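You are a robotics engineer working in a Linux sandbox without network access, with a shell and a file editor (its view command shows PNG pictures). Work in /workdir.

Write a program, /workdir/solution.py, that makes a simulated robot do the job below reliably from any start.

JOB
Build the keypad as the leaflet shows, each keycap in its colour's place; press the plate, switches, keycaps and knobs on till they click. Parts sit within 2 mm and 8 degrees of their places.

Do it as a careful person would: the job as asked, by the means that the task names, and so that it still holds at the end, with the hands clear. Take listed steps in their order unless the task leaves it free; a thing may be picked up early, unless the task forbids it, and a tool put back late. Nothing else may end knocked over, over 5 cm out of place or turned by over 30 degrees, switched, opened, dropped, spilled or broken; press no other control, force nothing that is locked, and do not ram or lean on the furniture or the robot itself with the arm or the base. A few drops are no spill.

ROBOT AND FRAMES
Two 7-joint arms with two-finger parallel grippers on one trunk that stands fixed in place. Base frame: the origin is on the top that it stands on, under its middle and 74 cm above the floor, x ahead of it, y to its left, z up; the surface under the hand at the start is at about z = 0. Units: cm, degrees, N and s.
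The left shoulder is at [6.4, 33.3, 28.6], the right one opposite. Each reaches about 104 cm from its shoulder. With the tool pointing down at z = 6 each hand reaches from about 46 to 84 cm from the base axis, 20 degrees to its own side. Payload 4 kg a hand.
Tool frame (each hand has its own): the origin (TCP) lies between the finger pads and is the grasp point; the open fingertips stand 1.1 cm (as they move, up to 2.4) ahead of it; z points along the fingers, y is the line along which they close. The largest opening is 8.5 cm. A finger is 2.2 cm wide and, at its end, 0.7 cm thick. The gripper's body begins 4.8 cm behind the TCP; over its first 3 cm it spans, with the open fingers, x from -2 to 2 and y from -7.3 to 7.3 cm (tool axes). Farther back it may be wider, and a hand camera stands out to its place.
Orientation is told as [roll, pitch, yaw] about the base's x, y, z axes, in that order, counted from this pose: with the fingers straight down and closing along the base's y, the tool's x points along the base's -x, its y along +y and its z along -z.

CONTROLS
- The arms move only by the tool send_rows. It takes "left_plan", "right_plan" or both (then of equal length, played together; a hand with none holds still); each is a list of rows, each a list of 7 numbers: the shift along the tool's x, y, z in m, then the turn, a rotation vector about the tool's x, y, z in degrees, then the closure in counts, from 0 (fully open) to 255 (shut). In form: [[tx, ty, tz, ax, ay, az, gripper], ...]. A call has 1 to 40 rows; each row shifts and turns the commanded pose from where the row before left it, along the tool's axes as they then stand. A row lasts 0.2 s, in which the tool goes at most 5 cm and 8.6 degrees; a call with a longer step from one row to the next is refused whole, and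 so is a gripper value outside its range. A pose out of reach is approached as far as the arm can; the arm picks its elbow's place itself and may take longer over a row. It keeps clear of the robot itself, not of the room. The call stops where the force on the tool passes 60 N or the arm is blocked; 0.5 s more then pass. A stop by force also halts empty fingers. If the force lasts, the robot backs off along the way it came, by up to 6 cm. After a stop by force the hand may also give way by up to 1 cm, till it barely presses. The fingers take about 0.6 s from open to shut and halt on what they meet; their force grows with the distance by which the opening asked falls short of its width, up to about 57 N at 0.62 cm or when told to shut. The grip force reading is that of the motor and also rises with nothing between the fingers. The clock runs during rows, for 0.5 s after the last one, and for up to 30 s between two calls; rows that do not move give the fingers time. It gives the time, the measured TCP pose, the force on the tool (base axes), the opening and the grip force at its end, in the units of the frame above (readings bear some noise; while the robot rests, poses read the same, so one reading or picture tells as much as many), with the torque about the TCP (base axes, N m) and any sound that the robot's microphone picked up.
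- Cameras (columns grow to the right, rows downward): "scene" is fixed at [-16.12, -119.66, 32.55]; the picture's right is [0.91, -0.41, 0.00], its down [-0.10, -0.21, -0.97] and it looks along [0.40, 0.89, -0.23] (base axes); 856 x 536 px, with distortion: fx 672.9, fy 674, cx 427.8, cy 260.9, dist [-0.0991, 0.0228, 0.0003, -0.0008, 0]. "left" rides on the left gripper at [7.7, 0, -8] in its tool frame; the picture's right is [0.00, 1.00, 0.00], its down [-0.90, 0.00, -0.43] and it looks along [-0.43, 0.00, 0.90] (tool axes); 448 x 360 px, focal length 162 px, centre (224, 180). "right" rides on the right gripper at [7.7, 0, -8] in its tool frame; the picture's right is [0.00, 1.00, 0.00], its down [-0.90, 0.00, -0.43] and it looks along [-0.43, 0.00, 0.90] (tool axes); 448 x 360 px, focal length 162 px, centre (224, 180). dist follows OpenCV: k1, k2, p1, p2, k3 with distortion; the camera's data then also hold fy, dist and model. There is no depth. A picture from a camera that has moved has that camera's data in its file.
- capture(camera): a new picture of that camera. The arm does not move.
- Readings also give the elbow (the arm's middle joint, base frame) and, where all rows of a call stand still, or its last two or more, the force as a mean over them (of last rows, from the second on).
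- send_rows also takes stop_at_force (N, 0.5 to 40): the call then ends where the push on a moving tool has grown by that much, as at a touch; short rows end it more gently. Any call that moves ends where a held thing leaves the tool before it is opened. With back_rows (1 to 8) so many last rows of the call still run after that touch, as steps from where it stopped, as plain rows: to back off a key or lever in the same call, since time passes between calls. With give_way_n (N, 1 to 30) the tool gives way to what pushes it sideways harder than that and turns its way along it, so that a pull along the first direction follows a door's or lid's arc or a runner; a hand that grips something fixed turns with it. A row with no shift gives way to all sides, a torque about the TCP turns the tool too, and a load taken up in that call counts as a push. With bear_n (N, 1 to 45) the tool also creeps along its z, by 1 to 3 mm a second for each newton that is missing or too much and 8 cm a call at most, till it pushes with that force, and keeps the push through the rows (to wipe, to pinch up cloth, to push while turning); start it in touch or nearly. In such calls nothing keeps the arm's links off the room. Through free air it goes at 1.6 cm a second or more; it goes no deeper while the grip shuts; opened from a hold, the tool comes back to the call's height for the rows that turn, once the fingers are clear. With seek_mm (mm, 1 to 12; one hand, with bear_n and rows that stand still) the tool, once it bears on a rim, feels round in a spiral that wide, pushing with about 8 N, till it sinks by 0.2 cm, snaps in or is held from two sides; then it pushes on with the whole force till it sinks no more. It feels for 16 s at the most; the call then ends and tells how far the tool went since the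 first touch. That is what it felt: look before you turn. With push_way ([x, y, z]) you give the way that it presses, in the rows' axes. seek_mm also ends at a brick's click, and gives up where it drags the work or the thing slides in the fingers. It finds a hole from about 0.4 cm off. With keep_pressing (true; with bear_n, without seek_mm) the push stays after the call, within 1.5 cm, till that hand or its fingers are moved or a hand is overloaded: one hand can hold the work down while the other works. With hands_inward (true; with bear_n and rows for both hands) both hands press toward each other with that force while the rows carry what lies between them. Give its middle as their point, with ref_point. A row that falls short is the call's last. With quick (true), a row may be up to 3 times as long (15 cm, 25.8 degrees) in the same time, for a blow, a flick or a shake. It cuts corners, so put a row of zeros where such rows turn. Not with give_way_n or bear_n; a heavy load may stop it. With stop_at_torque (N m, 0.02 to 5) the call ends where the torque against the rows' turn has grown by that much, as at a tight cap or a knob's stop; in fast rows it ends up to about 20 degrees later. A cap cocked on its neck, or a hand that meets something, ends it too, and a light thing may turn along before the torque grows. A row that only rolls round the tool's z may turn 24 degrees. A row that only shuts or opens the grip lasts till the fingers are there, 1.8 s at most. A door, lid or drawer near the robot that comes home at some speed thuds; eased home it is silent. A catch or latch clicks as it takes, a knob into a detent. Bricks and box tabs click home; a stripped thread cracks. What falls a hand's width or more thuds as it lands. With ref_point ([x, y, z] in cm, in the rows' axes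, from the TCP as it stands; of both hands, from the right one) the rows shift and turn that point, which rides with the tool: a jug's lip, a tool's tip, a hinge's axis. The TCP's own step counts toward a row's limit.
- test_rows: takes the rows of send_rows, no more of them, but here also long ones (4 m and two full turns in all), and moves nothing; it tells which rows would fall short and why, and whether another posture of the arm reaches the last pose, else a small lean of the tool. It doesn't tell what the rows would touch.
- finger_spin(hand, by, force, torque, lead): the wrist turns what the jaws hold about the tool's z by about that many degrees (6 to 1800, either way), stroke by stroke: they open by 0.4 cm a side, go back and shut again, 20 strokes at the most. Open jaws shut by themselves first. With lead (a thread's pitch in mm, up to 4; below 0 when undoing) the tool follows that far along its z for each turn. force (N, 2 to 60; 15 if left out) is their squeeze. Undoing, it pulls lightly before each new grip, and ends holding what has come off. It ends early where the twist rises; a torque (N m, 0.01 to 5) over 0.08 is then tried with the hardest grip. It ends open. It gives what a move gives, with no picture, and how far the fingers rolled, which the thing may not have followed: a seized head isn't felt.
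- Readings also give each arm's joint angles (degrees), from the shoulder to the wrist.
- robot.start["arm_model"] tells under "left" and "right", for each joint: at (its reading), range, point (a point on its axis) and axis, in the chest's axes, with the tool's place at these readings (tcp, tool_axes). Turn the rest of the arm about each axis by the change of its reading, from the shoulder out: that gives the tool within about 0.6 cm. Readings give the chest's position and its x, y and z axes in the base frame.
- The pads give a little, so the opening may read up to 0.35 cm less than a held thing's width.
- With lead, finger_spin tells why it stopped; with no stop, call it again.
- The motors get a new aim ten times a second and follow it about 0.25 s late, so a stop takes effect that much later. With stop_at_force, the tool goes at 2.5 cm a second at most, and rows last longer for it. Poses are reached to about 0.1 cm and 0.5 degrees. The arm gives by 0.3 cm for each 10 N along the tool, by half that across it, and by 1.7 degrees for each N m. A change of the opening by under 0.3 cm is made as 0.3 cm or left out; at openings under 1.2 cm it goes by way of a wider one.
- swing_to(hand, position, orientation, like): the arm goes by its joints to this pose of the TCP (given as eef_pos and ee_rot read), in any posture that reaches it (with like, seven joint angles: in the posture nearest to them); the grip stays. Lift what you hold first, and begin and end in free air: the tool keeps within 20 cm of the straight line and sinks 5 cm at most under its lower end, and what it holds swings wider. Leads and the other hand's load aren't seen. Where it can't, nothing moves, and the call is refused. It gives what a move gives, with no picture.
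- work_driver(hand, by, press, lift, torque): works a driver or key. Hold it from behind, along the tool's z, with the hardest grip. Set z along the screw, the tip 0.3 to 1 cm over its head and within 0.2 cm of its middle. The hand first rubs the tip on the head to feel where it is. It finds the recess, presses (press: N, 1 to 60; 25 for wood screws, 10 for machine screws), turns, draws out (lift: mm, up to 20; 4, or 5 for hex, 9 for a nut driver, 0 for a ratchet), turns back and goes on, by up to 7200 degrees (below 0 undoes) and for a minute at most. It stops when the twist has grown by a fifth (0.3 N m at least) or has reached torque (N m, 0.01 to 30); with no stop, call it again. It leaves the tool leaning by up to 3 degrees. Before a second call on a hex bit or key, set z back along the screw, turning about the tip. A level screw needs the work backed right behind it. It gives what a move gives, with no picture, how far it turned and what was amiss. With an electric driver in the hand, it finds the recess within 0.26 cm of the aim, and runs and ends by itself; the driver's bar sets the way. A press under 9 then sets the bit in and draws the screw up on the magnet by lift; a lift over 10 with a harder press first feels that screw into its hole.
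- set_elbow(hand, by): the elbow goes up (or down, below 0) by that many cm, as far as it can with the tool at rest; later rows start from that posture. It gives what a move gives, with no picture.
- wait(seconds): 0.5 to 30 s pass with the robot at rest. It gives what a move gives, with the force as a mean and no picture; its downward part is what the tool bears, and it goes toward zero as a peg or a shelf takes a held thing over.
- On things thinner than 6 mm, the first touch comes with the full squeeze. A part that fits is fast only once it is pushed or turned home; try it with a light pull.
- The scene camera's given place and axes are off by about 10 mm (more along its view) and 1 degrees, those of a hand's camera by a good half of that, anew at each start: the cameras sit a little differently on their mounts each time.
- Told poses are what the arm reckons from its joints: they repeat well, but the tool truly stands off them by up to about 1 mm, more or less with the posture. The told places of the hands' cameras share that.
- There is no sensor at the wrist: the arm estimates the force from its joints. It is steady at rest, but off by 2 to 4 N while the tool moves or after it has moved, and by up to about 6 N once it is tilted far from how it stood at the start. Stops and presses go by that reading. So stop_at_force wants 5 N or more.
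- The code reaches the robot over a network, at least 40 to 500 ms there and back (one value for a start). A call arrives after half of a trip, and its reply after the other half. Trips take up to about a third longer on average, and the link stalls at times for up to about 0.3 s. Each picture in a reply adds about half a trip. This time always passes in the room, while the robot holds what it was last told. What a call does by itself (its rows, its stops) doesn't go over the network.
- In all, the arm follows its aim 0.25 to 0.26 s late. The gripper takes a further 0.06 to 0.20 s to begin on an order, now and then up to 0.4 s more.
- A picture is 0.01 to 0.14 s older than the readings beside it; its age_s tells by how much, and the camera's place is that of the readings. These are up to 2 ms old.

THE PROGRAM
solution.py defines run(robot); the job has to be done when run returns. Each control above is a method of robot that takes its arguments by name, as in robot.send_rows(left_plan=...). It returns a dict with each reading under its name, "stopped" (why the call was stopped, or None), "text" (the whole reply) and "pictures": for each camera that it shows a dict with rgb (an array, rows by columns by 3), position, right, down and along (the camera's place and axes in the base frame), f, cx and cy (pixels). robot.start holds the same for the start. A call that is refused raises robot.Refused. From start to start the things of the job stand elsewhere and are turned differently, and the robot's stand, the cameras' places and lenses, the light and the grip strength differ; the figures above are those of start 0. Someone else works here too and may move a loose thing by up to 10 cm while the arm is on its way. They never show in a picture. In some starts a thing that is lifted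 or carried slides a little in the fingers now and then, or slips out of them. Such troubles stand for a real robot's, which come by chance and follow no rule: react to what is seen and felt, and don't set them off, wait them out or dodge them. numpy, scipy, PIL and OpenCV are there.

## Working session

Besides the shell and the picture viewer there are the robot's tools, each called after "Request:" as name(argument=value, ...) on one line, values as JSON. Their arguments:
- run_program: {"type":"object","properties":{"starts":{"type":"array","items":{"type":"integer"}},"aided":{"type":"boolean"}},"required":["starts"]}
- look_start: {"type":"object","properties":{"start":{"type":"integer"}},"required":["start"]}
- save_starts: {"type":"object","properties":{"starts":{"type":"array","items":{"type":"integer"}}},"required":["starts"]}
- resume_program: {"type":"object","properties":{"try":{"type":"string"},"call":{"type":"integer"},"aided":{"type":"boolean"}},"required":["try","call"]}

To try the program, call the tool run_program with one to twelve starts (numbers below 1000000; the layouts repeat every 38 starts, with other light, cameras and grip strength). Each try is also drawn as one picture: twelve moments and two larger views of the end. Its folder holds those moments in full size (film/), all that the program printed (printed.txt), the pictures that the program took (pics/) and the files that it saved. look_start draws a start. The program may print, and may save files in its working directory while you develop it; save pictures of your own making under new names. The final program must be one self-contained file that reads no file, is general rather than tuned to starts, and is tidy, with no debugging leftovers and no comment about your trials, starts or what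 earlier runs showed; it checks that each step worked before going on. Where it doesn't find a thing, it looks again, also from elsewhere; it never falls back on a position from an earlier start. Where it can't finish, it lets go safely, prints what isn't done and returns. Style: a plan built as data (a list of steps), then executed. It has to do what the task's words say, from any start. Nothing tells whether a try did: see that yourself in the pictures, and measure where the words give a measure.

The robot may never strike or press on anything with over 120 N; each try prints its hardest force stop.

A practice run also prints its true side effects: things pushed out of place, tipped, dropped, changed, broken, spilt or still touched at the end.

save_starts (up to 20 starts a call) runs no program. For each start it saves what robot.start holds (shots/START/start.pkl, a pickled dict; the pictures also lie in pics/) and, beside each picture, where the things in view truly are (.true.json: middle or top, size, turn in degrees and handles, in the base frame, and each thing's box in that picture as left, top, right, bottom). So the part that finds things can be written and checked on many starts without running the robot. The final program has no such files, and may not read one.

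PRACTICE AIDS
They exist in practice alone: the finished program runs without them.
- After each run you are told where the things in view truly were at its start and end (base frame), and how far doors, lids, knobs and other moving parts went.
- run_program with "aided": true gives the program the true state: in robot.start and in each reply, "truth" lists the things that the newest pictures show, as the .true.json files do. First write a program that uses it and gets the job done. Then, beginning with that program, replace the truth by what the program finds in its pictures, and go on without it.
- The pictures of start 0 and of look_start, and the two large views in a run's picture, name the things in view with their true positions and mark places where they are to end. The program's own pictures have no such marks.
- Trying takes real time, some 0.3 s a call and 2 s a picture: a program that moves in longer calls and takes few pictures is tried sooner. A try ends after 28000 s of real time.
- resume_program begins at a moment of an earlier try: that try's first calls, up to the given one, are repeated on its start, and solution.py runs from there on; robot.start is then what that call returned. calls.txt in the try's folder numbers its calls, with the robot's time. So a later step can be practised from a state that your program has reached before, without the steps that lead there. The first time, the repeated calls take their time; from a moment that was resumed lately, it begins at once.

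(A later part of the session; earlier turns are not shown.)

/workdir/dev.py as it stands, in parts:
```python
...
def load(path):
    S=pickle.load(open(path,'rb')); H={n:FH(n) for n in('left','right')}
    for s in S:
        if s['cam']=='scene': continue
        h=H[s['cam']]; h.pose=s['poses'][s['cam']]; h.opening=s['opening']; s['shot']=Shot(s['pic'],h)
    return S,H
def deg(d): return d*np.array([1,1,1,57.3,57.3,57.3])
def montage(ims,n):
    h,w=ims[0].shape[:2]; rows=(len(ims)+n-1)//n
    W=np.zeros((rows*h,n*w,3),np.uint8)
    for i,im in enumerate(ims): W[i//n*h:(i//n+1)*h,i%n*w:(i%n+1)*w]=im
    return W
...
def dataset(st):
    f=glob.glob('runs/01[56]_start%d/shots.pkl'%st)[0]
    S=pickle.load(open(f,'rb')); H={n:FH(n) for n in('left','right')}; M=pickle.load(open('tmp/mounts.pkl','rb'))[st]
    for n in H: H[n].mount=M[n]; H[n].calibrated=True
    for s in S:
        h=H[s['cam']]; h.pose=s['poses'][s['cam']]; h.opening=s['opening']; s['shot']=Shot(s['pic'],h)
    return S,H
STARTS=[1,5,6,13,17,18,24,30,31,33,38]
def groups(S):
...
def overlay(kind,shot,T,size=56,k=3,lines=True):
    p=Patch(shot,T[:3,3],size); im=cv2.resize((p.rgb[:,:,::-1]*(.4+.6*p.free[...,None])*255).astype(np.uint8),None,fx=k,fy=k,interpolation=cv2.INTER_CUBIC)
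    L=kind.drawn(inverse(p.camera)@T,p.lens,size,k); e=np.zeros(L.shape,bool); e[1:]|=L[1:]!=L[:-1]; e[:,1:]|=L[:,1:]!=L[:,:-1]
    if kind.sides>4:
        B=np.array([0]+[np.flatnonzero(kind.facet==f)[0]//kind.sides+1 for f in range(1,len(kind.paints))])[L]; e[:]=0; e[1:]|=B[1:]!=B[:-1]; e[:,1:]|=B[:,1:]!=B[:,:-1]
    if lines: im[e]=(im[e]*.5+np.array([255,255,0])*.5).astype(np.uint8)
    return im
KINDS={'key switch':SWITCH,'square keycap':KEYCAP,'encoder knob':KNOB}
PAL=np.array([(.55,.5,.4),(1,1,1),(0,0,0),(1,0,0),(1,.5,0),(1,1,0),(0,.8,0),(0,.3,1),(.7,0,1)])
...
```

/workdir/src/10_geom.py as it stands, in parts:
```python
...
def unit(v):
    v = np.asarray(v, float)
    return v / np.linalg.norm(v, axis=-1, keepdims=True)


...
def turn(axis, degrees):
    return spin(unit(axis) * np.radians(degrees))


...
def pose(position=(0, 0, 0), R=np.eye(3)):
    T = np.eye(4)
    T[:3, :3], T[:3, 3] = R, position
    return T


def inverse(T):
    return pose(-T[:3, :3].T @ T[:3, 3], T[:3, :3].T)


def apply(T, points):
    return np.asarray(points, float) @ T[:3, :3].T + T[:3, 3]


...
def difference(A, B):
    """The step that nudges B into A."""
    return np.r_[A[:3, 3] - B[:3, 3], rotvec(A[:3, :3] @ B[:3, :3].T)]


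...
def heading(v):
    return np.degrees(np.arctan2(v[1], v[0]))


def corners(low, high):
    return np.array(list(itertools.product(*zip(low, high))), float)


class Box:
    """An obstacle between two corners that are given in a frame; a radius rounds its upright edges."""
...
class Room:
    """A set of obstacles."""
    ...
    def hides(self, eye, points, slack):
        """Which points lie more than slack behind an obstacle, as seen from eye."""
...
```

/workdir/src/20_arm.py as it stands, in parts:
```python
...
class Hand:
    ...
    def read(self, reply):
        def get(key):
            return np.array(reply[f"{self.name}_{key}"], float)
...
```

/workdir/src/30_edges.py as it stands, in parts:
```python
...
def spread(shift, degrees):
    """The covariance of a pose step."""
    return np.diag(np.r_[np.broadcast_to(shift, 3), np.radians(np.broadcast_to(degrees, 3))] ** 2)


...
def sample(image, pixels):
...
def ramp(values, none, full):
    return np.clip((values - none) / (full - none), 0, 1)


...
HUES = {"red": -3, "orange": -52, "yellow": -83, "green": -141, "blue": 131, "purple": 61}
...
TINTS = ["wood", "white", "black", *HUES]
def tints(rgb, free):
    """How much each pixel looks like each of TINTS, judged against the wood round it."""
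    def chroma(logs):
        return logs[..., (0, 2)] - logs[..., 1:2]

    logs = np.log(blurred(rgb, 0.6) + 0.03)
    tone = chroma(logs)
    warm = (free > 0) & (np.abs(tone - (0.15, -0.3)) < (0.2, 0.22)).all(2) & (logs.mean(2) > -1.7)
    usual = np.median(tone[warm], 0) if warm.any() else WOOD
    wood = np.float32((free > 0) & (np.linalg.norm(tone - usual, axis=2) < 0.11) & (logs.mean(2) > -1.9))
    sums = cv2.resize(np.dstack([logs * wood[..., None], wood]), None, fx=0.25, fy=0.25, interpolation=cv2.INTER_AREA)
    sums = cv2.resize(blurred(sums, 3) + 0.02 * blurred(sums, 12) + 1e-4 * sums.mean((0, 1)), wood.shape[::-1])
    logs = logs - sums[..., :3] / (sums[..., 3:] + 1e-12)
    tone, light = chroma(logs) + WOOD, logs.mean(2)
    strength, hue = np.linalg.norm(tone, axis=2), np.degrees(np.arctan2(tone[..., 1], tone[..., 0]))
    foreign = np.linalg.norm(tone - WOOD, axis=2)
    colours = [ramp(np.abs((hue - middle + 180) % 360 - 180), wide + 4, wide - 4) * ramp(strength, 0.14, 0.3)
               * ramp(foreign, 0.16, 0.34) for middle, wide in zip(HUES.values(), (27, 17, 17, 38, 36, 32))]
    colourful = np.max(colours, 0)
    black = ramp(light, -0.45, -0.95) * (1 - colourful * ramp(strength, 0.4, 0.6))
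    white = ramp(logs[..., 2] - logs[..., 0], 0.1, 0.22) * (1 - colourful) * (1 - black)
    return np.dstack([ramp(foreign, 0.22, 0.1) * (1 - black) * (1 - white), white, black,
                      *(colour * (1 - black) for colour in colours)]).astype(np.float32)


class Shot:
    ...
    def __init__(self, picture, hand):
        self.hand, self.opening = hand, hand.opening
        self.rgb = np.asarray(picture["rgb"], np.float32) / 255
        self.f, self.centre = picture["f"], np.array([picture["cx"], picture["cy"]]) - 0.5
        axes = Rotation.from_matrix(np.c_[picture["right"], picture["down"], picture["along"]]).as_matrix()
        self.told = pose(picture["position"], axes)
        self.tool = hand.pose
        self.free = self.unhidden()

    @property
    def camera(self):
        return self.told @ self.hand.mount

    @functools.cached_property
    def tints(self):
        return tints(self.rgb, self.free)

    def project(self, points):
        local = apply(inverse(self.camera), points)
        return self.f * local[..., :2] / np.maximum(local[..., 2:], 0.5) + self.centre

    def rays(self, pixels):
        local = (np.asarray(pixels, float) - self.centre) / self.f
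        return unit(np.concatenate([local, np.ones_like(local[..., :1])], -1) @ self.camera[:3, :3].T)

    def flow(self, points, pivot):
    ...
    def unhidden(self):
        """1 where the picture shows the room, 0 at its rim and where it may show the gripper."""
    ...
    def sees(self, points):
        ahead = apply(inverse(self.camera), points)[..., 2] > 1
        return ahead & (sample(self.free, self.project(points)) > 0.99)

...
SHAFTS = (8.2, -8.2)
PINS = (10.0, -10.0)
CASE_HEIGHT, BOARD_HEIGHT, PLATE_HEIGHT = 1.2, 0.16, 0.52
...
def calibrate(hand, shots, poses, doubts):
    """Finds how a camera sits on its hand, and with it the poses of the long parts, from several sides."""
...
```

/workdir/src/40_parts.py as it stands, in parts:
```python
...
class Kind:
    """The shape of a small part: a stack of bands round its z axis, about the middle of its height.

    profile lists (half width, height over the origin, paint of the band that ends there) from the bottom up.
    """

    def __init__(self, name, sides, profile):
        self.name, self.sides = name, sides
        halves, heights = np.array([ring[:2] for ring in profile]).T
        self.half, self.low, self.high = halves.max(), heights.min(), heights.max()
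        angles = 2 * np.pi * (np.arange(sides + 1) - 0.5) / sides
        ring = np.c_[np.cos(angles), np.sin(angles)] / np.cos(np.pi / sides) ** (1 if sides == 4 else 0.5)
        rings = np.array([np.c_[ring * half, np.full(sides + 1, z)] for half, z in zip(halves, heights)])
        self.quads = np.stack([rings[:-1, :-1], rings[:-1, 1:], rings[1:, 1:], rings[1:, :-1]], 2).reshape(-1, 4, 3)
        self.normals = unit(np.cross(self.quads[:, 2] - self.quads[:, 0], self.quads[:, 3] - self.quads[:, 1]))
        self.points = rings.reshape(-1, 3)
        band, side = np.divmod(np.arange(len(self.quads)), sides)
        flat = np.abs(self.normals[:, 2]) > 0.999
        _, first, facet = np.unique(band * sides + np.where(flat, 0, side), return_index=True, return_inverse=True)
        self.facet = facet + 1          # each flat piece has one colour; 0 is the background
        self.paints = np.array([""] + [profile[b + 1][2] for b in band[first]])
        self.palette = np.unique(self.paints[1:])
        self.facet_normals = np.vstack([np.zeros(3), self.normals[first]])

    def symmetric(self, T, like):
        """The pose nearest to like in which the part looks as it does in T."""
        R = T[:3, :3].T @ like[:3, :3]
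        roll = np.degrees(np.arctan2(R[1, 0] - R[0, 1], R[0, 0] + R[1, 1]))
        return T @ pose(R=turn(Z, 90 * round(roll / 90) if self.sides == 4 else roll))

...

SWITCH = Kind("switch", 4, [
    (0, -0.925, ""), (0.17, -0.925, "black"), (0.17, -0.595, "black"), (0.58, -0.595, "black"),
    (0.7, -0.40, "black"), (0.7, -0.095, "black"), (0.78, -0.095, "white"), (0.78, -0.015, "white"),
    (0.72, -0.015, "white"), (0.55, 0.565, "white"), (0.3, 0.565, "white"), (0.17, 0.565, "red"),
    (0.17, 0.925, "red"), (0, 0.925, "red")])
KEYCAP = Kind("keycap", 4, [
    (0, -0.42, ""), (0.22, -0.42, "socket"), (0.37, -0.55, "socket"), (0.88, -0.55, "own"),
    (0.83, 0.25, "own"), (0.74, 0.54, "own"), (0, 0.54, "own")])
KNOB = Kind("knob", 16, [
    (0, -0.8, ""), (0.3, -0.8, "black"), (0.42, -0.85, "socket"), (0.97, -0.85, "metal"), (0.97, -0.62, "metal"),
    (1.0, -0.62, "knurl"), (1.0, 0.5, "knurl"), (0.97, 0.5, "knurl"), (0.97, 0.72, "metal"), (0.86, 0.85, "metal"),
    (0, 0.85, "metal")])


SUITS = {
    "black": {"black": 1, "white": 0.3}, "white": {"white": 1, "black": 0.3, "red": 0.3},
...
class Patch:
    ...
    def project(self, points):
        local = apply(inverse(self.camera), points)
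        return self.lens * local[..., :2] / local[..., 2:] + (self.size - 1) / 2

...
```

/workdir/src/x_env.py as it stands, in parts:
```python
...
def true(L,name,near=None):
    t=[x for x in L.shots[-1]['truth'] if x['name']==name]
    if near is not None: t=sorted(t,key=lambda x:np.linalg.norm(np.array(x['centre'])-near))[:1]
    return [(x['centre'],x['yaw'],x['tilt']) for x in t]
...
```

```bash
cd /workdir && python3 - <<'E'
import re
s=open('/workdir/src/40_parts.py').read()
a=s.index('SWITCH = Kind'); b=s.index('SUITS =')
s=s[:a]+'''SWITCH = Kind("switch", 4, [
    (0, -0.92, ""), (0.14, -0.8, "black"), (0.14, -0.56, "black"), (0.6, -0.56, "black"),
    (0.67, -0.4, "black"), (0.67, -0.095, "black"), (0.78, -0.095, "white"), (0.78, -0.015, "white"),
    (0.73, -0.015, "white"), (0.54, 0.565, "white"), (0.3, 0.565, "white"), (0.13, 0.565, "red"),
    (0.13, 0.925, "red"), (0, 0.925, "red")])
KEYCAP = Kind("keycap", 4, [
    (0, -0.42, ""), (0.22, -0.42, "socket"), (0.37, -0.55, "socket"), (0.88, -0.55, "own"),
    (0.85, 0.08, "own"), (0.74, 0.53, "own"), (0, 0.53, "own")])
KNOB = Kind("knob", 16, [
    (0, -0.8, ""), (0.3, -0.8, "black"), (0.42, -0.85, "socket"), (0.98, -0.85, "metal"), (0.98, -0.58, "metal"),
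    (1.03, -0.56, "knurl"), (1.03, 0.55, "knurl"), (0.98, 0.57, "knurl"), (0.98, 0.75, "metal"),
    (0.9, 0.83, "metal"), (0, 0.83, "metal")])


'''+s[b:]
s+='''

def hollowness(T, shots):
    """How clearly the pictures show a socket in the top of a knob, less how clearly in its underside; or None."""
    votes = []
    for shot in shots:
        slant = unit(shot.camera[:3, 3] - T[:3, 3]) @ T[:3, 2]
        ring = np.array([(np.cos(a), np.sin(a), 0) for a in np.radians(np.arange(0, 360, 20))])
        face = apply(T, np.array([0.1, 0.22, 0.34, 0.58, 0.68])[:, None, None] * ring + Z * np.sign(slant) * KNOB.high)
        if abs(slant) > 0.45 and shot.sees(face).all():
            light = np.log(sample(shot.rgb, shot.project(face)).mean(2) + 0.05)
            contrast = np.sqrt(np.mean((light[:3] - light[3:].mean(0)) ** 2))
            votes.append((contrast, slant))
    return votes
'''
open('/workdir/src/40_parts.py','w').write(s)
E
export OMP_NUM_THREADS=1 OPENBLAS_NUM_THREADS=1; ./py t18.py | grep -v "None . true 1[01]"; cat > t21.py <<'E'
from dev import *
R=pickle.load(open('tmp/fits.pkl','rb'))
for st in STARTS:
    S,H=dataset(st)
    for t,shots in groups(S):
        x=[x for x in R if x[0]==st and x[1]==t]
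        if x and 'knob' in t['name']: print(st,t['tilt'],np.round(hollowness(x[0][4].pose,shots),2).tolist())
E
./py t21.py
```

```text
key switch 64 tilt err [1.16 2.43 4.76] pos [0.02 0.   0.  ] [0.07 0.05 0.05] score [3.08 4.34 5.23] t 1.44
   1 None 2 true 31 fit 29 roll -5 [ 0.03 -0.01  0.04] [4.21 1.51] margin 9.00 None
   5 None 2 true 136 fit 136 roll 1 [ 0.2   0.03 -0.03] [3.28 1.35] margin 1.86 163
   13 None 3 true 0 fit 0 roll 21 [ 0.2   0.02 -0.1 ] [3.39 1.62] margin 9.00 None
   17 None 3 true 136 fit 136 roll 1 [-0.12  0.06 -0.07] [2.43 1.59] margin 3.08 109
   24 None 3 true 75 fit 75 roll 0 [ 0.02 -0.04 -0.01] [2.94 1.26] margin 3.24 100
   33 None 3 true 31 fit 33 roll 2 [ 0.01 -0.02  0.04] [3.6  1.52] margin 9.00 None
square keycap 62 tilt err [  0.84   1.93 167.09] pos [-0.02 -0.01  0.01] [0.16 0.15 0.09] score [3.16 4.95 6.63] t 1.22
   1 purple 3 true 180 fit 179 roll -15 [-0.03  0.04 -0.01] [5.62 2.99] margin 2.42 10
   6 purple 3 true 26 fit 25 roll 44 [-0.03  0.1   0.12] [2.59 2.8 ] margin 1.19 159
   6 green 3 true 0 fit 145 roll -44 [-0.26 -0.96  0.55] [0.21 2.95] margin 0.17 168
   13 orange 3 true 180 fit 179 roll 6 [ 0.05 -0.03 -0.03] [5.44 2.19] margin 3.57 8
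   17 yellow 3 true 180 fit 180 roll 29 [ 0.07 -0.05 -0.05] [4.81 2.46] margin 3.13 9
   18 blue 3 true 180 fit 180 roll -18 [ 0.03 -0.06 -0.06] [4.24 2.67] margin 2.50 11
   24 purple 3 true 93 fit 93 roll -0 [-0.07  0.03  0.02] [2.51 2.19] margin 1.17 87
   24 green 3 true 0 fit 167 roll -37 [-1.24  0.64  0.41] [0.43 2.88] margin 1.08 43
   31 purple 3 true 0 fit 10 roll 6 [-0.12 -0.09 -0.05] [1.76 1.89] margin 0.24 88
   33 purple 3 true 180 fit 179 roll -34 [0.05 0.03 0.01] [4.18 2.87] margin 2.26 5
   33 red 3 true 113 fit 113 roll 0 [0.   0.01 0.02] [2.17 2.59] margin 0.84 68
encoder knob 22 tilt err [0.77 2.26 2.82] pos [-0.    0.01  0.  ] [0.06 0.05 0.05] score [5.2  5.79 6.59] t 1.84
   1 None 3 true 90 fit 91 roll 2 [-0.1   0.04 -0.14] [4.35 1.9 ] margin 0.47 87
   5 None 3 true 32 fit 31 roll -25 [ 0.05 -0.    0.1 ] [4.04 2.4 ] margin 0.87 147
   13 None 3 true 90 fit 90 roll -7 [ 0.18  0.11 -0.1 ] [3.51 1.68] margin 0.80 90
   18 None 3 true 90 fit 93 roll 6 [-0.05  0.05  0.04] [4.17 2.36] margin 1.59 90
   33 None 3 true 90 fit 92 roll -2 [-0.    0.08  0.01] [3.81 1.97] margin 0.44 85
   38 None 3 true 90 fit 89 roll 4 [-0.04 -0.07  0.07] [4.23 2.13] margin 0.58 92
1 0 [[0.01, 0.85], [0.01, 0.79], [0.01, 0.84]]
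1 90 [[0.02, 0.53]]
5 0 [[0.01, 0.82], [0.02, 0.76], [0.02, 0.74]]
5 32 [[0.02, 0.89], [0.01, 0.52]]
6 0 [[0.05, 0.88], [0.01, 0.66], [0.01, 0.81]]
6 0 [[0.01, 0.85], [0.01, 0.86], [0.01, 0.63]]
13 0 [[0.01, 0.79], [0.01, 0.86], [0.01, 0.66]]
13 90 [[1.12, -0.55]]
17 0 [[0.01, 0.85], [0.01, 0.84], [0.01, 0.6]]
17 0 [[0.02, 0.82], [0.02, 0.95], [0.02, 0.63]]
18 0 [[0.01, 0.85], [0.01, 0.85], [0.02, 0.65]]
18 90 [[0.42, -0.55]]
24 0 [[0.02, 0.87], [0.01, 0.85], [0.02, 0.61]]
24 0 [[0.01, 0.89], [0.02, 0.74], [0.02, 0.82]]
30 0 [[0.01, 0.82], [0.01, 0.81], [0.01, 0.85]]
30 0 [[0.03, 0.85], [0.01, 0.76], [0.01, 0.72]]
31 0 [[0.02, 0.85], [0.01, 0.81], [0.01, 0.73]]
31 0 [[0.01, 0.86], [0.01, 0.84], [0.01, 0.75]]
33 90 [[0.41, -0.49]]
33 0 [[0.02, 0.84], [0.02, 0.85], [0.01, 0.76]]
38 90 [[0.55, -0.67]]
38 0 [[0.02, 0.8], [0.01, 0.81], [0.01, 0.87]]
```

```bash
cd /workdir
./py - <<'E'
import json,pickle,numpy as np
L=[];R=[]
seen={}
for s in range(38):
    d=pickle.load(open(f'shots/{s}/start.pkl','rb')); L.append(d['left_eef_pos']+d['left_ee_rot']); R.append(d['right_eef_pos']+d['right_ee_rot'])
    for c in('scene','left','right'):
        for x in json.load(open(f'shots/{s}/pics/000_{c}.true.json'))['things']:
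            if x['name'] not in('key switch','square keycap','encoder knob'): seen.setdefault(x['name'],set()).add((*x['centre'],x['yaw'],*x['size']))
for a in(L,R): print(np.min(a,0),np.max(a,0))
for k,v in seen.items(): print(k,len(v),np.min(list(v),0),np.max(list(v),0))
print(sorted(seen['keypad leaflet']))
E
```

```text
[36.88 -8.78 25.38 -0.1  -0.1  -0.3 ] [45.99 -0.25 35.74  0.2   0.1   0.2 ]
[  6.14 -80.65  24.99  -0.1   -0.1   -0.1 ] [ 44.88 -39.49  35.64   0.1    0.2    0.1 ]
keypad circuit board 2 [ 31.3 -30.4   3.5 -90.   21.4   4.4   2.6] [ 31.3 -25.4   3.5 -90.   21.4   4.4   2.6]
switch plate 2 [ 31.3 -55.6   2.5 -90.   21.6   4.6   0.5] [ 31.3 -50.6   2.5 -90.   21.6   4.6   0.5]
keypad leaflet 3 [ 45.  -43.7  13.3 -90.   42.   19.3  26.5] [ 45.9 -41.9  13.3 -90.   42.   19.3  26.5]
badge tin 1 [  27.    -3.     0.9 -100.     4.7    4.7    1.7] [  27.    -3.     0.9 -100.     4.7    4.7    1.7]
address label 1 [ 19.8 -85.5   7.5 -90.    8.    7.    0. ] [ 19.8 -85.5   7.5 -90.    8.    7.    0. ]
keypad kit board 1 [ 25.5 -43.    1.1 -90.   64.   19.    2.2] [ 25.5 -43.    1.1 -90.   64.   19.    2.2]
[(45.0, -43.0, 13.3, -90.0, 42.0, 19.3, 26.5), (45.4, -43.7, 13.3, -90.0, 42.0, 19.3, 26.5), (45.9, -41.9, 13.3, -90.0, 42.0, 19.3, 26.5)]
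```

```bash
cd /workdir && python3 - <<'E'
s=open('/workdir/src/40_parts.py').read()
a=s.index('def hollowness')
s=s[:a]+'''def socket_end(T, shots):
    """1 where the pictures show a knob's socket in its underside as T has it, -1 where in its top, else 0."""
    ring = np.array([(np.cos(a), np.sin(a), 0) for a in np.radians(np.arange(0, 360, 20))])
    votes = 0.0
    for shot in shots:
        slant = unit(shot.camera[:3, 3] - T[:3, 3]) @ T[:3, 2]
        face = apply(T, np.array([0.1, 0.22, 0.34, 0.58, 0.68])[:, None, None] * ring + Z * np.sign(slant) * KNOB.high)
        if abs(slant) > 0.45 and shot.sees(face).all():
            light = np.log(sample(shot.rgb, shot.project(face)).mean(2) + 0.05)
            votes += slant * (1 if np.sqrt(np.mean((light[:3] - light[3:].mean(0)) ** 2)) < 0.17 else -1)
    return int(np.sign(votes))
'''
s=s.replace('''    def __init__(self, name, sides, profile):
        self.name, self.sides = name, sides
''','''    def __init__(self, name, sides, blocks, profile):
        self.name, self.sides, self.blocks = name, sides, blocks
''')
s=s.replace('''    profile lists (half width, height over the origin, paint of the band that ends there) from the bottom up.
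''','''    blocks lists (half width, bottom, top) of solids that enclose it. profile lists (half width, height, paint of
    the band that ends there) from the bottom up.
''')
s=s.replace('Kind("switch", 4, [','Kind("switch", 4, [(0.78, -0.45, 0.2), (0.62, -0.6, 0.57), (0.2, -0.925, 0.925)], [')
s=s.replace('Kind("keycap", 4, [','Kind("keycap", 4, [(0.9, -0.55, 0.2), (0.8, 0.2, 0.55)], [')
s=s.replace('Kind("knob", 16, [','Kind("knob", 16, [(1.0, -0.85, 0.85)], [')
s=s.replace('''    def symmetric(self''','''    def solids(self, T, slack=0.0):
        return [Box(T, (-half - slack, -half - slack, low - slack), (half + slack, half + slack, high + slack),
                    slack if self.sides == 4 else half + slack) for half, low, high in self.blocks]

    def symmetric(self''')
open('/workdir/src/40_parts.py','w').write(s)
s=open('/workdir/src/30_edges.py').read()
s=s.replace('''"""How much each pixel looks like each of TINTS, judged against the wood round it."""''','''"""How much each pixel looks like each of TINTS, and how light it is, judged against the wood round it."""''')
s=s.replace('''*(colour * (1 - black) for colour in colours)]).astype(np.float32)''','''*(colour * (1 - black) for colour in colours)]).astype(np.float32), light''')
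s=s.replace('''    @functools.cached_property
    def tints(self):
        return tints(self.rgb, self.free)

''','')
s=s.replace('''        self.free = self.unhidden()
''','''        self.free = self.unhidden()
        self.tints, self.light = tints(self.rgb, self.free)
''')
open('/workdir/src/30_edges.py','w').write(s)
E
cat > src/50_bench.py <<'E'
# ---------------------------------------------------------------- what lies on the bench

# The kit's frame lies on the bench under the middle of the case, with x toward the leaflet and y along the case.
BOARD = ((-5.7, -32, 0), (13.3, 32, 1))
FIXTURES = ([((8, y - 0.5, 1), (11.2, y + 0.5, 2.2)) for y in (-18.9, -6.3, 6.3, 18.9)]
            + [((x - 0.5, 15.8, 1), (x + 0.5, 28.4, 1.45)) for x in (-2.8, 2.8)]
            + [((a * x, b * y, 1), (a * 3, b * 11.5, 1.7))
               for a in (1, -1) for b in (1, -1) for x, y in ((2.4, 9.2), (0.9, 10.9))])
LONG_SOLIDS = {
    "case": [((-2.3, -10.8, 0), (2.3, 10.8, CASE_HEIGHT))] + [((-0.2, y - 0.2, 0), (0.2, y + 0.2, 1.8)) for y in PINS],
    "circuit board": [((-2.2, -10.7, 0), (2.2, 10.7, BOARD_HEIGHT))] + [
        ((-half, y - half, 0), (half, y + half, top)) for y in SHAFTS for half, top in ((0.65, 0.85), (0.36, 2.6))],
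    "plate": [((-2.3, -10.8, 0), (2.3, 10.8, PLATE_HEIGHT))]}
LONG_LEVELS = {"case": 1.0, "circuit board": 2.2, "plate": 2.2}     # of their undersides, as they are laid out
LEAFLET_WIDTH, LEAFLET_SLOPE, LEAFLET_LEAN = 42.0, 32.0, 33.0
CLUTTER = 9.0           # nothing else near the kit is taller
CELL = 0.25


def level_grid(frame, low, high, height):
    """Points on a level plane, a CELL apart (x by y by 3)."""
    x, y = np.meshgrid(*(np.arange(a, b, CELL) for a, b in zip(low, high)), indexing="ij")
    return apply(frame, np.stack([x, y, np.full_like(x, height)], -1))


def disc(radius):
    ticks = np.arange(-int(radius / CELL), int(radius / CELL) + 1) * CELL
    return np.hypot(*np.meshgrid(ticks, ticks)) <= radius


def mean_in(image, shape):
    return cv2.filter2D(np.float32(image), -1, np.float32(shape) / shape.sum(), borderType=cv2.BORDER_CONSTANT)


def spot_long_part(name, shot, height):
    """A rough pose of a long part that a picture from above shows, or None."""
    points = level_grid(np.eye(4), shot.camera[:2, 3] - 36, shot.camera[:2, 3] + 36, height + 0.5)
    wood, white, black, *hues = np.moveaxis(shot.tints, 2, 0)
    looks = {"circuit board": hues[list(HUES).index("green")], "plate": white * ramp(shot.light, -0.35, -0.1),
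             "case": (white + black) * ramp(shot.light, 0.0, -0.3)}[name]
    seen = shot.sees(points)
    image = np.float32(seen * sample(np.float32(looks), shot.project(points)))
    offsets = np.stack(np.meshgrid(*[np.arange(-52, 53) * CELL] * 2, indexing="ij"), -1)
    best, found = 0.3, None
    for yaw in range(-90, 90, 3):
        across, along = np.moveaxis(np.abs(offsets @ turn(Z, yaw)[:2, :2]), 2, 0)
        beyond = np.maximum(across - 2.25, along - 10.75)
        inside, around = (beyond < 0) & ((beyond > -1) | (name == "circuit board")), (beyond > 0) & (beyond < 1)
        score = cv2.filter2D(image, -1, np.float32(inside / inside.sum() - around / around.sum()))
        if score.max() > best:
            place = points[np.unravel_index(score.argmax(), score.shape)]
            best, found = score.max(), pose(np.r_[place[:2], height], turn(Z, yaw))
    return found


def outline_mask(shot, solids, slack=2):
    """1 where a picture shows these solids."""
    mask = np.zeros(shot.free.shape, np.uint8)
    for solid in solids:
        ahead = apply(inverse(shot.camera), solid.corners)
        pairs = [(a, b) for a in ahead for b in ahead if a[2] >= 1 > b[2]]
        ahead = np.array([a for a in ahead if a[2] >= 1] + [a + (b - a) * (a[2] - 1) / (a[2] - b[2]) for a, b in pairs])
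        if len(ahead):
            pixels = shot.project(apply(shot.camera, ahead))
            cv2.fillConvexPoly(mask, cv2.convexHull(np.round(pixels).astype(np.int32)), 1)
    return cv2.dilate(mask, np.ones((2 * slack + 1,) * 2, np.uint8))


class Carving:
    """What the pictures show at each point over the bench: wood through it, or something of which tint."""

    LEVELS = np.array([0.4, 0.9, 1.4, 1.9, 2.4, 2.9, 3.5, 4.5, 6.0, 7.5])
    LOW, HIGH = np.array([-19.0, -47.0]), np.array([24.0, 47.0])

    def __init__(self, kit, shots, solids, board, leaflet):
        """solids are the kit's grey things, board is the green one."""
        self.kit = kit
        self.points = np.array([level_grid(kit, self.LOW, self.HIGH, level) for level in self.LEVELS])
        self.sums = np.zeros(self.points.shape[:3] + (len(TINTS),), np.float32)
        base = Room([Box(kit, *BOARD)])
        for shot in shots:
            image = shot.tints * (shot.free * (1 - outline_mask(shot, leaflet)))[..., None]
            grey, green = 1 - outline_mask(shot, solids), 1 - outline_mask(shot, board)
            for tint in ("white", "black"):
                image[..., TINTS.index(tint)] *= grey * green
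            image[..., TINTS.index("green")] *= green
            for level, points, sums in zip(self.LEVELS, self.points, self.sums):
                depth = apply(inverse(shot.camera), points)[..., 2]
                weight = (depth > 3) * np.minimum(1, (22 / np.linalg.norm(points - shot.camera[:3, 3], axis=2)) ** 2)
                if level < BOARD[1][2]:
                    weight *= ~base.hides(shot.camera[:3, 3], points.reshape(-1, 3), 0).reshape(weight.shape)
                sums += sample(image, shot.project(points)) * np.float32(weight)[..., None]
        self.wood, self.stuff = self.sums[..., 0], self.sums[..., 1:].sum(3)

    def lumps(self):
        """The small things: the middle of each, and how much of it has each tint."""
        share = self.sums[:7, ..., 1:] / (self.stuff + 2 * self.wood + 0.25)[:7, ..., None]
        inside = np.array([mean_in(layer, disc(0.55)) for layer in share])
        around = np.array([mean_in(layer.sum(2), disc(2.0) & ~np.pad(disc(1.5), 2)) for layer in share])
        firm = ndimage.uniform_filter1d(inside.sum(3) - 0.7 * around, 2, 0, mode="constant")
        found = []
        while firm.max() > 0.2:
            index = np.unravel_index(firm.argmax(), firm.shape)
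            place = self.points[index] - 0.25 * Z
            found.append((place, firm[index], dict(zip(TINTS[1:], inside[index] / inside[index].sum()))))
            firm[:, np.linalg.norm(self.points[0, ..., :2] - place[:2], axis=2) < 1.6] = 0
        return found
E
cat > t22.py <<'E'
from dev import *
ims=[]
for st in STARTS:
    S,H=dataset(st); dy=5 if st==33 else 0
    H['right'].mount,m=np.eye(4),H['right'].mount
    t=time.time(); P={n:spot_long_part(n,S[0]['shot'],LONG_LEVELS[n]) for n in LONG_LEVELS}
    print(st,[(P[n][:2,3]-(0,dy)).round(1).tolist()+[round(heading(P[n][:3,0]))] for n in P],round(time.time()-t,1))
    H['right'].mount=m
    K=pose((21.7,-43+dy,0)); P={'case':pose((21.7,-43+dy,1)),'circuit board':pose((31.3,-30.4+dy,2.2)),'plate':pose((31.3,-55.6+dy,2.2))}
    sol=[Box(K,*b) for b in FIXTURES]+[Box(P[n],*b) for n in('case','plate') for b in LONG_SOLIDS[n]]
    gr=[Box(P['circuit board'],*b) for b in LONG_SOLIDS['circuit board']]
    tl=[t for s in S for t in s['truth'] if 'leaflet' in t['name']][0]['centre']
    leaf=[Box(pose((tl[0]-9.65,tl[1],0),turn(Y,33)),(0,-21,0),(.3,21,32)),Box(pose((tl[0]-9.65,tl[1],0)),(0,-21,0),(19,21,.3))]
    shots=[s['shot'] for s in S if s['tag'] in('survey','cal','lookout')]
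    t=time.time(); C=Carving(K,shots,sol,gr,leaf); L=C.lumps(); t=time.time()-t
    T={(x['name'],tuple(x['centre'])) for s in S if s['tag'] in('survey','cal','lookout') for x in s['truth'] if x['name'] in KINDS}
    out=[]
    for n,c in T:
        d=[np.linalg.norm(l[0][:2]-c[:2]) for l in L]; k=np.argmin(d)
        if d[k]>.7 or L[k][1]<.35 or abs(L[k][0][2]-c[2])>.6: out.append('MISS %s %s d%.1f dz%.1f f%.2f'%(n[-5:],c,d[k],L[k][0][2]-c[2],L[k][1]))
    for l in L:
        if min(np.linalg.norm(l[0][:2]-c[:2]) for n,c in T)>.7: out.append('%s %.2f %s'%(l[0].round(0).astype(int).tolist(),l[1],max(l[2],key=l[2].get)))
    print('   ',len(T),round(t,1),'; '.join(out))
    if st in(5,30,33,18):
        sh=(C.sums/(C.stuff+2*C.wood+.25)[...,None]); sh[...,0]=0; pal=PAL.copy(); pal[2]=(0,.5,.5)
        im=np.clip((sh[:5]@pal).max(0),0,1); im=cv2.resize((im[::-1,::-1,::-1]*255).astype(np.uint8),None,fx=2.4,fy=2.4); ims.append(im)
cv2.imwrite('tmp/m.png',montage(ims,2))
E
./py t22.py
```

```text
1 [[23.0, -43.0, 0], [32.5, -30.7, 0], [32.3, -55.2, 0]] 0.9Traceback (most recent call last):
  File "/workdir/t22.py", line 12, in <module>
    tl=[t for s in S for t in s['truth'] if 'leaflet' in t['name']][0]['centre']
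       ~~~~~~~~~~~~~~~~~~~~~~~~~~~~~~~~~~~~~~~~~~~~~~~~~~~~~~~~~~~~^^^
IndexError: list index out of range
```

View /workdir/tmp/m.png

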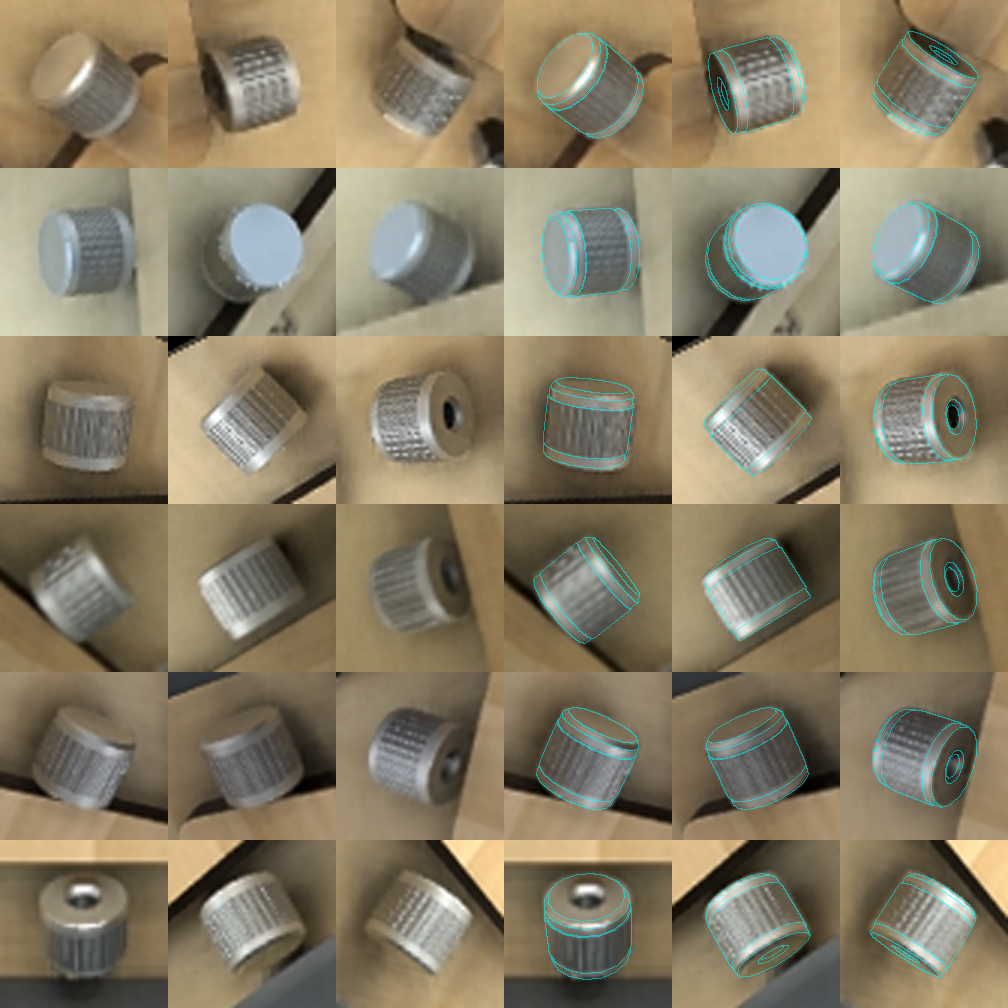

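```bash
cd /workdir && cat >> src/50_bench.py <<'E'

    def leaflet_foot(self):
        """The frame in the middle of the leaflet's lower edge, or None."""
        share = self.stuff[2] / (self.stuff[2] + 2 * self.wood[2] + 0.1)
        x, y = np.meshgrid(np.arange(-12, 13) * CELL, np.abs(np.arange(-90, 91)) * CELL - LEAFLET_WIDTH / 2,
                           indexing="ij")
        front, ends = np.sign(x) * (np.abs(x) < 1.1) * (y < 0), -np.sign(y) * (np.abs(y) < 1.6) * (x > 0)
        score = sum(cv2.filter2D(share, -1, np.float32(k / np.abs(k).sum())) for k in (front, ends))
        score[apply(inverse(self.kit), self.points[2])[..., 0] < BOARD[1][0]] = 0
        place = self.points[2][np.unravel_index(score.argmax(), score.shape)]
        back = self.kit[:3, 0] * np.tan(np.radians(LEAFLET_LEAN)) + Z
        return pose(place - back * place[2], self.kit[:3, :3]) if score.max() > 0.4 else None

    def clutter(self, known):
        """Whatever else stands round the kit, or may stand where no picture shows the bench."""
        full = (self.stuff + 0.1 > 2 * self.wood) & (self.wood < 1.0)
        beside = Room([Box(self.kit, (*BOARD[0][:2], 0), (*BOARD[1][:2], 9)), *known]).distance(self.points[0]) > 0.3
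        foot = ndimage.binary_opening(full[:2].any(0) & beside, disc(1.0))
        full = np.logical_and.accumulate(np.r_[[foot], full[1:]], 0)
        tops = np.r_[0, self.LEVELS[1:], CLUTTER][full.sum(0)]
        return Heap(self.kit @ pose(np.r_[self.LOW, 0]), ndimage.grey_opening(tops, footprint=disc(0.5)))


class Heap:
    """An obstacle that is given by its height over each CELL."""

    def __init__(self, frame, tops):
        self.pose, self.tops = frame, tops
        free = tops[..., None] <= np.arange(0, CLUTTER + 2, 2 * CELL)
        steps = np.array([CELL, CELL, 2 * CELL])
        self.field = np.float32(ndimage.distance_transform_edt(free, steps) - CELL / 2
                                - ndimage.distance_transform_edt(~free, steps))
        self.steps, self.corners = steps, apply(frame, corners((0, 0, 0), np.r_[np.array(tops.shape) * CELL, CLUTTER]))

    def distance(self, points):
        local = (points - self.pose[:3, 3]) @ self.pose[:3, :3]
        index = np.clip(np.round(local / self.steps).astype(int), 0, np.array(self.field.shape) - 1)
        return np.maximum(self.field[tuple(index.T)], local[:, 2] - CLUTTER)

    def entry(self, eye, rays):
        lengths = np.arange(2, 24, 1.0)
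        inside = (self.distance((eye + lengths[:, None, None] * rays).reshape(-1, 3)) < -0.3).reshape(len(lengths), -1)
        return np.where(inside.any(0), lengths[inside.argmax(0)], np.inf)


def leaflet_solids(foot, slack=0.0):
    half = LEAFLET_WIDTH / 2 + slack
    return [Box(foot @ pose(R=turn(Y, LEAFLET_LEAN)), (-slack, -half, 0), (10, half, LEAFLET_SLOPE + slack)),
            Box(foot, (-slack, -half, 0), (20, half, 0.3))]


def read_colours(shots, foot):
    """The keycaps' colours from left to right, as the leaflet's rows of six patches show them, or None."""
    sheet = foot @ pose(R=turn(Y, LEAFLET_LEAN - 90))
    points = level_grid(sheet, (0, -LEAFLET_WIDTH / 2), (LEAFLET_SLOPE, LEAFLET_WIDTH / 2), 0)
    votes = {}
    for shot in shots:
        image = sample(shot.tints, shot.project(points)) * shot.sees(points)[..., None]
        patches = []
        for hue in HUES:
            _, _, stats, middles = cv2.connectedComponentsWithStats(np.uint8(image[..., TINTS.index(hue)] > 0.5))
            patches.append(middles[1:][(stats[1:, 4] >= 5) & (stats[1:, 4] < 80)] * CELL)
        for seed in patches[0] if all(len(middles) for middles in patches) else ():
            row = np.array([middles[np.linalg.norm(middles - seed, axis=1).argmin()] for middles in patches])
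            order = np.argsort(-row[:, 0])
            steps = np.diff(row[order], axis=0)
            if np.abs(steps - steps.mean(0)).max() < 0.3 * abs(steps.mean(0)[0]):
                colours = tuple(np.array(list(HUES))[order].tolist())
                votes[colours] = votes.get(colours, 0) + 1
    best = max(votes, key=votes.get, default=None)
    return best if best and votes[best] >= max(2, 0.7 * sum(votes.values())) else None
E
cat > t22.py <<'E'
from dev import *
import json
ims=[]
for st in STARTS:
    S,H=dataset(st); dy=5 if st==33 else 0
    H['right'].mount,m=np.eye(4),H['right'].mount; H['right'].calibrated=False
    t=time.time(); P={n:spot_long_part(n,S[0]['shot'],LONG_LEVELS[n]) for n in LONG_LEVELS}
    rs=[s['shot'] for s in S if s['cam']=='right' and s['tag'] in('survey','lookout')]
    Q,ss=calibrate(H['right'],rs,P,{k:spread((1,1,.04),(.1,.1,2)) for k in P})
    print(st,[(Q[n][:2,3]-(0,dy)).round(2).tolist() for n in P],len(ss),deg(difference(H['right'].mount,m)),round(time.time()-t,1))
    H['right'].mount=m
    K=pose((21.7,-43+dy,0)); P={'case':pose((21.7,-43+dy,1)),'circuit board':pose((31.3,-30.4+dy,2.2)),'plate':pose((31.3,-55.6+dy,2.2))}
    sol=[Box(K,*b) for b in FIXTURES]+[Box(P[n],*b) for n in('case','plate') for b in LONG_SOLIDS[n]]
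    gr=[Box(P['circuit board'],*b) for b in LONG_SOLIDS['circuit board']]
    tl=[t for t in json.load(open(f'shots/{st}/pics/000_scene.true.json'))['things'] if 'leaflet' in t['name']][0]['centre']
    shots=[s['shot'] for s in S if s['tag'] in('survey','cal','lookout')]
    foot=Carving(K,shots,sol,gr,[]).leaflet_foot()
    print('    foot',foot[:3,3]-(tl[0]-9.65,tl[1],0),read_colours(shots,foot))
    t=time.time(); C=Carving(K,shots,sol,gr,leaflet_solids(foot)); L=C.lumps(); t=time.time()-t
    T={(x['name'],tuple(x['centre'])) for s in S if s['tag'] in('survey','cal','lookout') for x in s['truth'] if x['name'] in KINDS}
    out=[]
    for n,c in T:
        d=[np.linalg.norm(l[0][:2]-c[:2]) for l in L]; k=np.argmin(d)
        if d[k]>.7 or L[k][1]<.35 or abs(L[k][0][2]-c[2])>.6: out.append('MISS %s %s d%.1f dz%.1f f%.2f'%(n[-5:],c,d[k],L[k][0][2]-c[2],L[k][1]))
    fp=[l for l in L if min(np.linalg.norm(l[0][:2]-c[:2]) for n,c in T)>.7]
    print('   ',len(T),round(t,1),'; '.join(out),'FP',len(fp),[(l[0].round(0).astype(int).tolist(),round(float(l[1]),2)) for l in fp[:4]])
    if st in(5,30,33,18):
        sh=(C.sums/(C.stuff+2*C.wood+.25)[...,None]); sh[...,0]=0; pal=PAL.copy(); pal[2]=(0,.5,.5)
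        im=np.clip((sh[:5]@pal).max(0),0,1); im=cv2.resize((im[::-1,::-1,::-1]*255).astype(np.uint8),None,fx=2.2,fy=2.2); ims.append(im)
        hp=C.clutter(leaflet_solids(foot,.5)+[Box(pose(c),(-1.3,-1.3,-3),(1.3,1.3,3),1.3) for n,c in T])
        ims.append(cv2.resize(cv2.applyColorMap((hp.tops[::-1,::-1]*28).astype(np.uint8),cv2.COLORMAP_JET),None,fx=2.2,fy=2.2))
cv2.imwrite('tmp/m.png',montage(ims,2))
E
./py t22.py
```

```text
1 [[21.67, -42.97], [31.31, -30.34], [31.31, -55.07]] 14 [-0.06 -0.08 -0.04 -0.23  0.07  0.03] 2.5Traceback (most recent call last):
  File "/workdir/t22.py", line 15, in <module>
    tl=[t for t in json.load(open(f'shots/{st}/pics/000_scene.true.json'))['things'] if 'leaflet' in t['name']][0]['centre']
       ~~~~~~~~~~~~~~~~~~~~~~~~~~~~~~~~~~~~~~~~~~~~~~~~~~~~~~~~~~~~~~~~~~~~~~~~~~~~~~~~~~~~~~~~~~~~~~~~~~~~~~~~^^^
IndexError: list index out of range
```

```bash
cd /workdir && sed -i "/^    tl=/d; s/foot\[:3,3\]-(tl\[0\]-9.65,tl\[1\],0)/foot[:3,3]/" t22.py && ./py t22.py
```

```text
1 [[21.67, -42.97], [31.31, -30.34], [31.31, -55.07]] 14 [-0.06 -0.08 -0.04 -0.23  0.07  0.03] 2.6
    foot [ 35.04 -45.     0.  ] ('green', 'yellow', 'red', 'blue', 'purple', 'orange')
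    14 3.4 MISS  knob (33.1, -9.9, 1.0) d0.2 dz0.6 f0.90; MISS  knob (21.0, -73.5, 1.9) d0.3 dz0.8 f0.93 FP 105 [([20, -1, 1], 0.67), ([17, -1, 2], 0.67), ([20, -5, 1], 0.66), ([18, -5, 1], 0.65)]
5 [[21.69, -43.01], [31.32, -30.41], [31.3, -55.62]] 17 [-0.01 -0.04 -0.03 -0.06 -0.01  0.03] 2.4
    foot [ 34.54 -44.5    0.  ] ('green', 'yellow', 'red', 'blue', 'purple', 'orange')
    14 3.6 MISS  knob (33.0, -76.3, 0.9) d0.3 dz0.7 f0.92 FP 117 [([26, -4, 3], 0.67), ([20, -5, 1], 0.66), ([18, -5, 1], 0.66), ([20, -1, 1], 0.66)]
6 [[21.66, -42.92], [31.3, -30.33], [31.27, -55.53]] 17 [-0.02 -0.07 -0.03 -0.16  0.03  0.02] 2.2
    foot [ 34.54 -43.25   0.  ] ('green', 'yellow', 'red', 'blue', 'purple', 'orange')
    14 3.7 MISS  knob (24.0, -13.1, 1.9) d0.1 dz0.8 f0.95; MISS eycap (30.3, -38.8, 1.6) d2.9 dz0.0 f0.41; MISS  knob (28.5, -77.0, 0.9) d0.5 dz0.7 f0.89 FP 109 [([20, -5, 1], 0.66), ([18, -1, 2], 0.66), ([17, -90, 3], 0.66), ([20, -1, 2], 0.66)]
13 [[21.7, -43.03], [31.33, -30.42], [31.33, -55.64]] 17 [ 0.01 -0.05 -0.01 -0.1  -0.   -0.01] 2.2
    foot [ 34.54 -43.     0.  ] ('green', 'yellow', 'red', 'blue', 'purple', 'orange')
    14 3.7 MISS  knob (28.7, -8.8, 1.0) d0.3 dz0.6 f0.91; MISS  knob (15.6, -75.6, 0.9) d0.1 dz0.7 f0.92 FP 116 [([21, -5, 1], 0.66), ([18, -1, 1], 0.65), ([20, -1, 1], 0.65), ([17, -90, 3], 0.65)]
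17 [[21.69, -42.99], [31.31, -30.39], [31.31, -55.6]] 18 [ 0.02 -0.03 -0.01 -0.07 -0.01 -0.02] 2.1
    foot [ 34.29 -42.75   0.  ] ('green', 'yellow', 'red', 'blue', 'purple', 'orange')
    14 3.6 MISS  knob (17.1, -36.3, 1.9) d0.1 dz0.8 f0.97; MISS  knob (22.9, -65.9, 1.9) d0.2 dz0.8 f0.96 FP 120 [([20, -5, 1], 0.67), ([20, -1, 1], 0.66), ([18, -1, 2], 0.65), ([18, -5, 1], 0.65)]
18 [[21.7, -43.0], [31.29, -30.41], [31.31, -55.61]] 18 [ 0.   -0.02  0.01 -0.01  0.   -0.04] 2.3
    foot [ 34.29 -42.75   0.  ] ('green', 'yellow', 'red', 'blue', 'purple', 'orange')
    16 3.5 MISS eycap (32.8, -30.0, 1.6) d1.2 dz0.0 f0.35; MISS witch (21.2, -27.0, 1.8) d6.0 dz-0.2 f0.72; MISS witch (21.1, -27.1, 1.7) d5.8 dz-0.1 f0.72; MISS  knob (28.4, -74.5, 1.9) d0.1 dz0.8 f0.94 FP 112 [([20, -5, 1], 0.66), ([17, -1, 1], 0.66), ([20, -1, 1], 0.66), ([28, -2, 1], 0.65)]
24 [[21.7, -42.94], [31.32, -30.35], [31.31, -55.58]] 18 [-0.   -0.04 -0.01 -0.07 -0.02  0.01] 2.2
    foot [ 34.29 -42.75   0.  ] ('green', 'yellow', 'red', 'blue', 'purple', 'orange')
    15 3.4 MISS eycap (29.4, -68.4, 1.6) d4.2 dz1.6 f0.33; MISS  knob (18.2, -9.1, 0.9) d0.2 dz0.7 f0.92; MISS  knob (17.4, -64.1, 1.9) d0.1 dz0.8 f0.94 FP 113 [([20, -5, 1], 0.66), ([5, -1, 2], 0.65), ([26, -4, 3], 0.65), ([18, -5, 1], 0.64)]
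30 [[21.7, -42.92], [31.33, -30.31], [31.34, -55.52]] 18 [-0.02 -0.07 -0.03 -0.15  0.01  0.03] 2.2
    foot [ 34.29 -42.75   0.  ] ('green', 'yellow', 'red', 'blue', 'purple', 'orange')
    14 3.5 MISS  knob (14.8, -62.2, 0.9) d0.3 dz0.7 f0.93 FP 104 [([17, -90, 3], 0.67), ([17, -1, 1], 0.66), ([20, -5, 1], 0.66), ([28, -2, 1], 0.65)]
31 [[21.67, -42.95], [31.3, -30.34], [31.29, -55.57]] 18 [ 0.   -0.07 -0.02 -0.16 -0.    0.02] 2.1
    foot [ 35.04 -41.75   0.  ] ('green', 'yellow', 'red', 'blue', 'purple', 'orange')
    14 3.8 MISS  knob (32.9, -74.2, 1.9) d0.2 dz0.8 f0.91; MISS  knob (21.0, -27.2, 1.9) d0.1 dz0.8 f0.97 FP 117 [([5, -1, 3], 0.67), ([17, -1, 1], 0.66), ([20, -1, 1], 0.66), ([17, -90, 3], 0.66)]
33 [[21.7, -42.93], [31.31, -30.34], [31.31, -55.55]] 18 [-0.03 -0.04  0.02 -0.07  0.05  0.02] 2.2
    foot [ 34.54 -38.75   0.  ] ('green', 'yellow', 'red', 'blue', 'purple', 'orange')
    14 2.8 MISS  knob (18.1, -24.3, 1.9) d0.1 dz0.8 f0.97; MISS  knob (31.5, -71.3, 1.0) d0.2 dz0.6 f0.90 FP 111 [([18, 4, 2], 0.66), ([26, 1, 3], 0.66), ([20, 4, 1], 0.66), ([20, 0, 1], 0.65)]
38 [[21.67, -43.04], [31.31, -30.42], [31.29, -55.65]] 17 [ 0.01 -0.05 -0.03 -0.14 -0.01  0.01] 2.1
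    foot [ 34.54 -43.75   0.  ] ('green', 'yellow', 'red', 'blue', 'purple', 'orange')
    15 3.3 MISS eycap (14.2, -68.0, 0.9) d0.4 dz0.7 f0.89; MISS eycap (11.3, -62.5, 0.9) d5.8 dz1.8 f0.20; MISS  knob (32.2, -9.3, 0.9) d0.3 dz0.7 f0.82 FP 122 [([20, -1, 1], 0.66), ([20, -5, 1], 0.66), ([17, -1, 1], 0.65), ([20, -80, 1], 0.65)]
```

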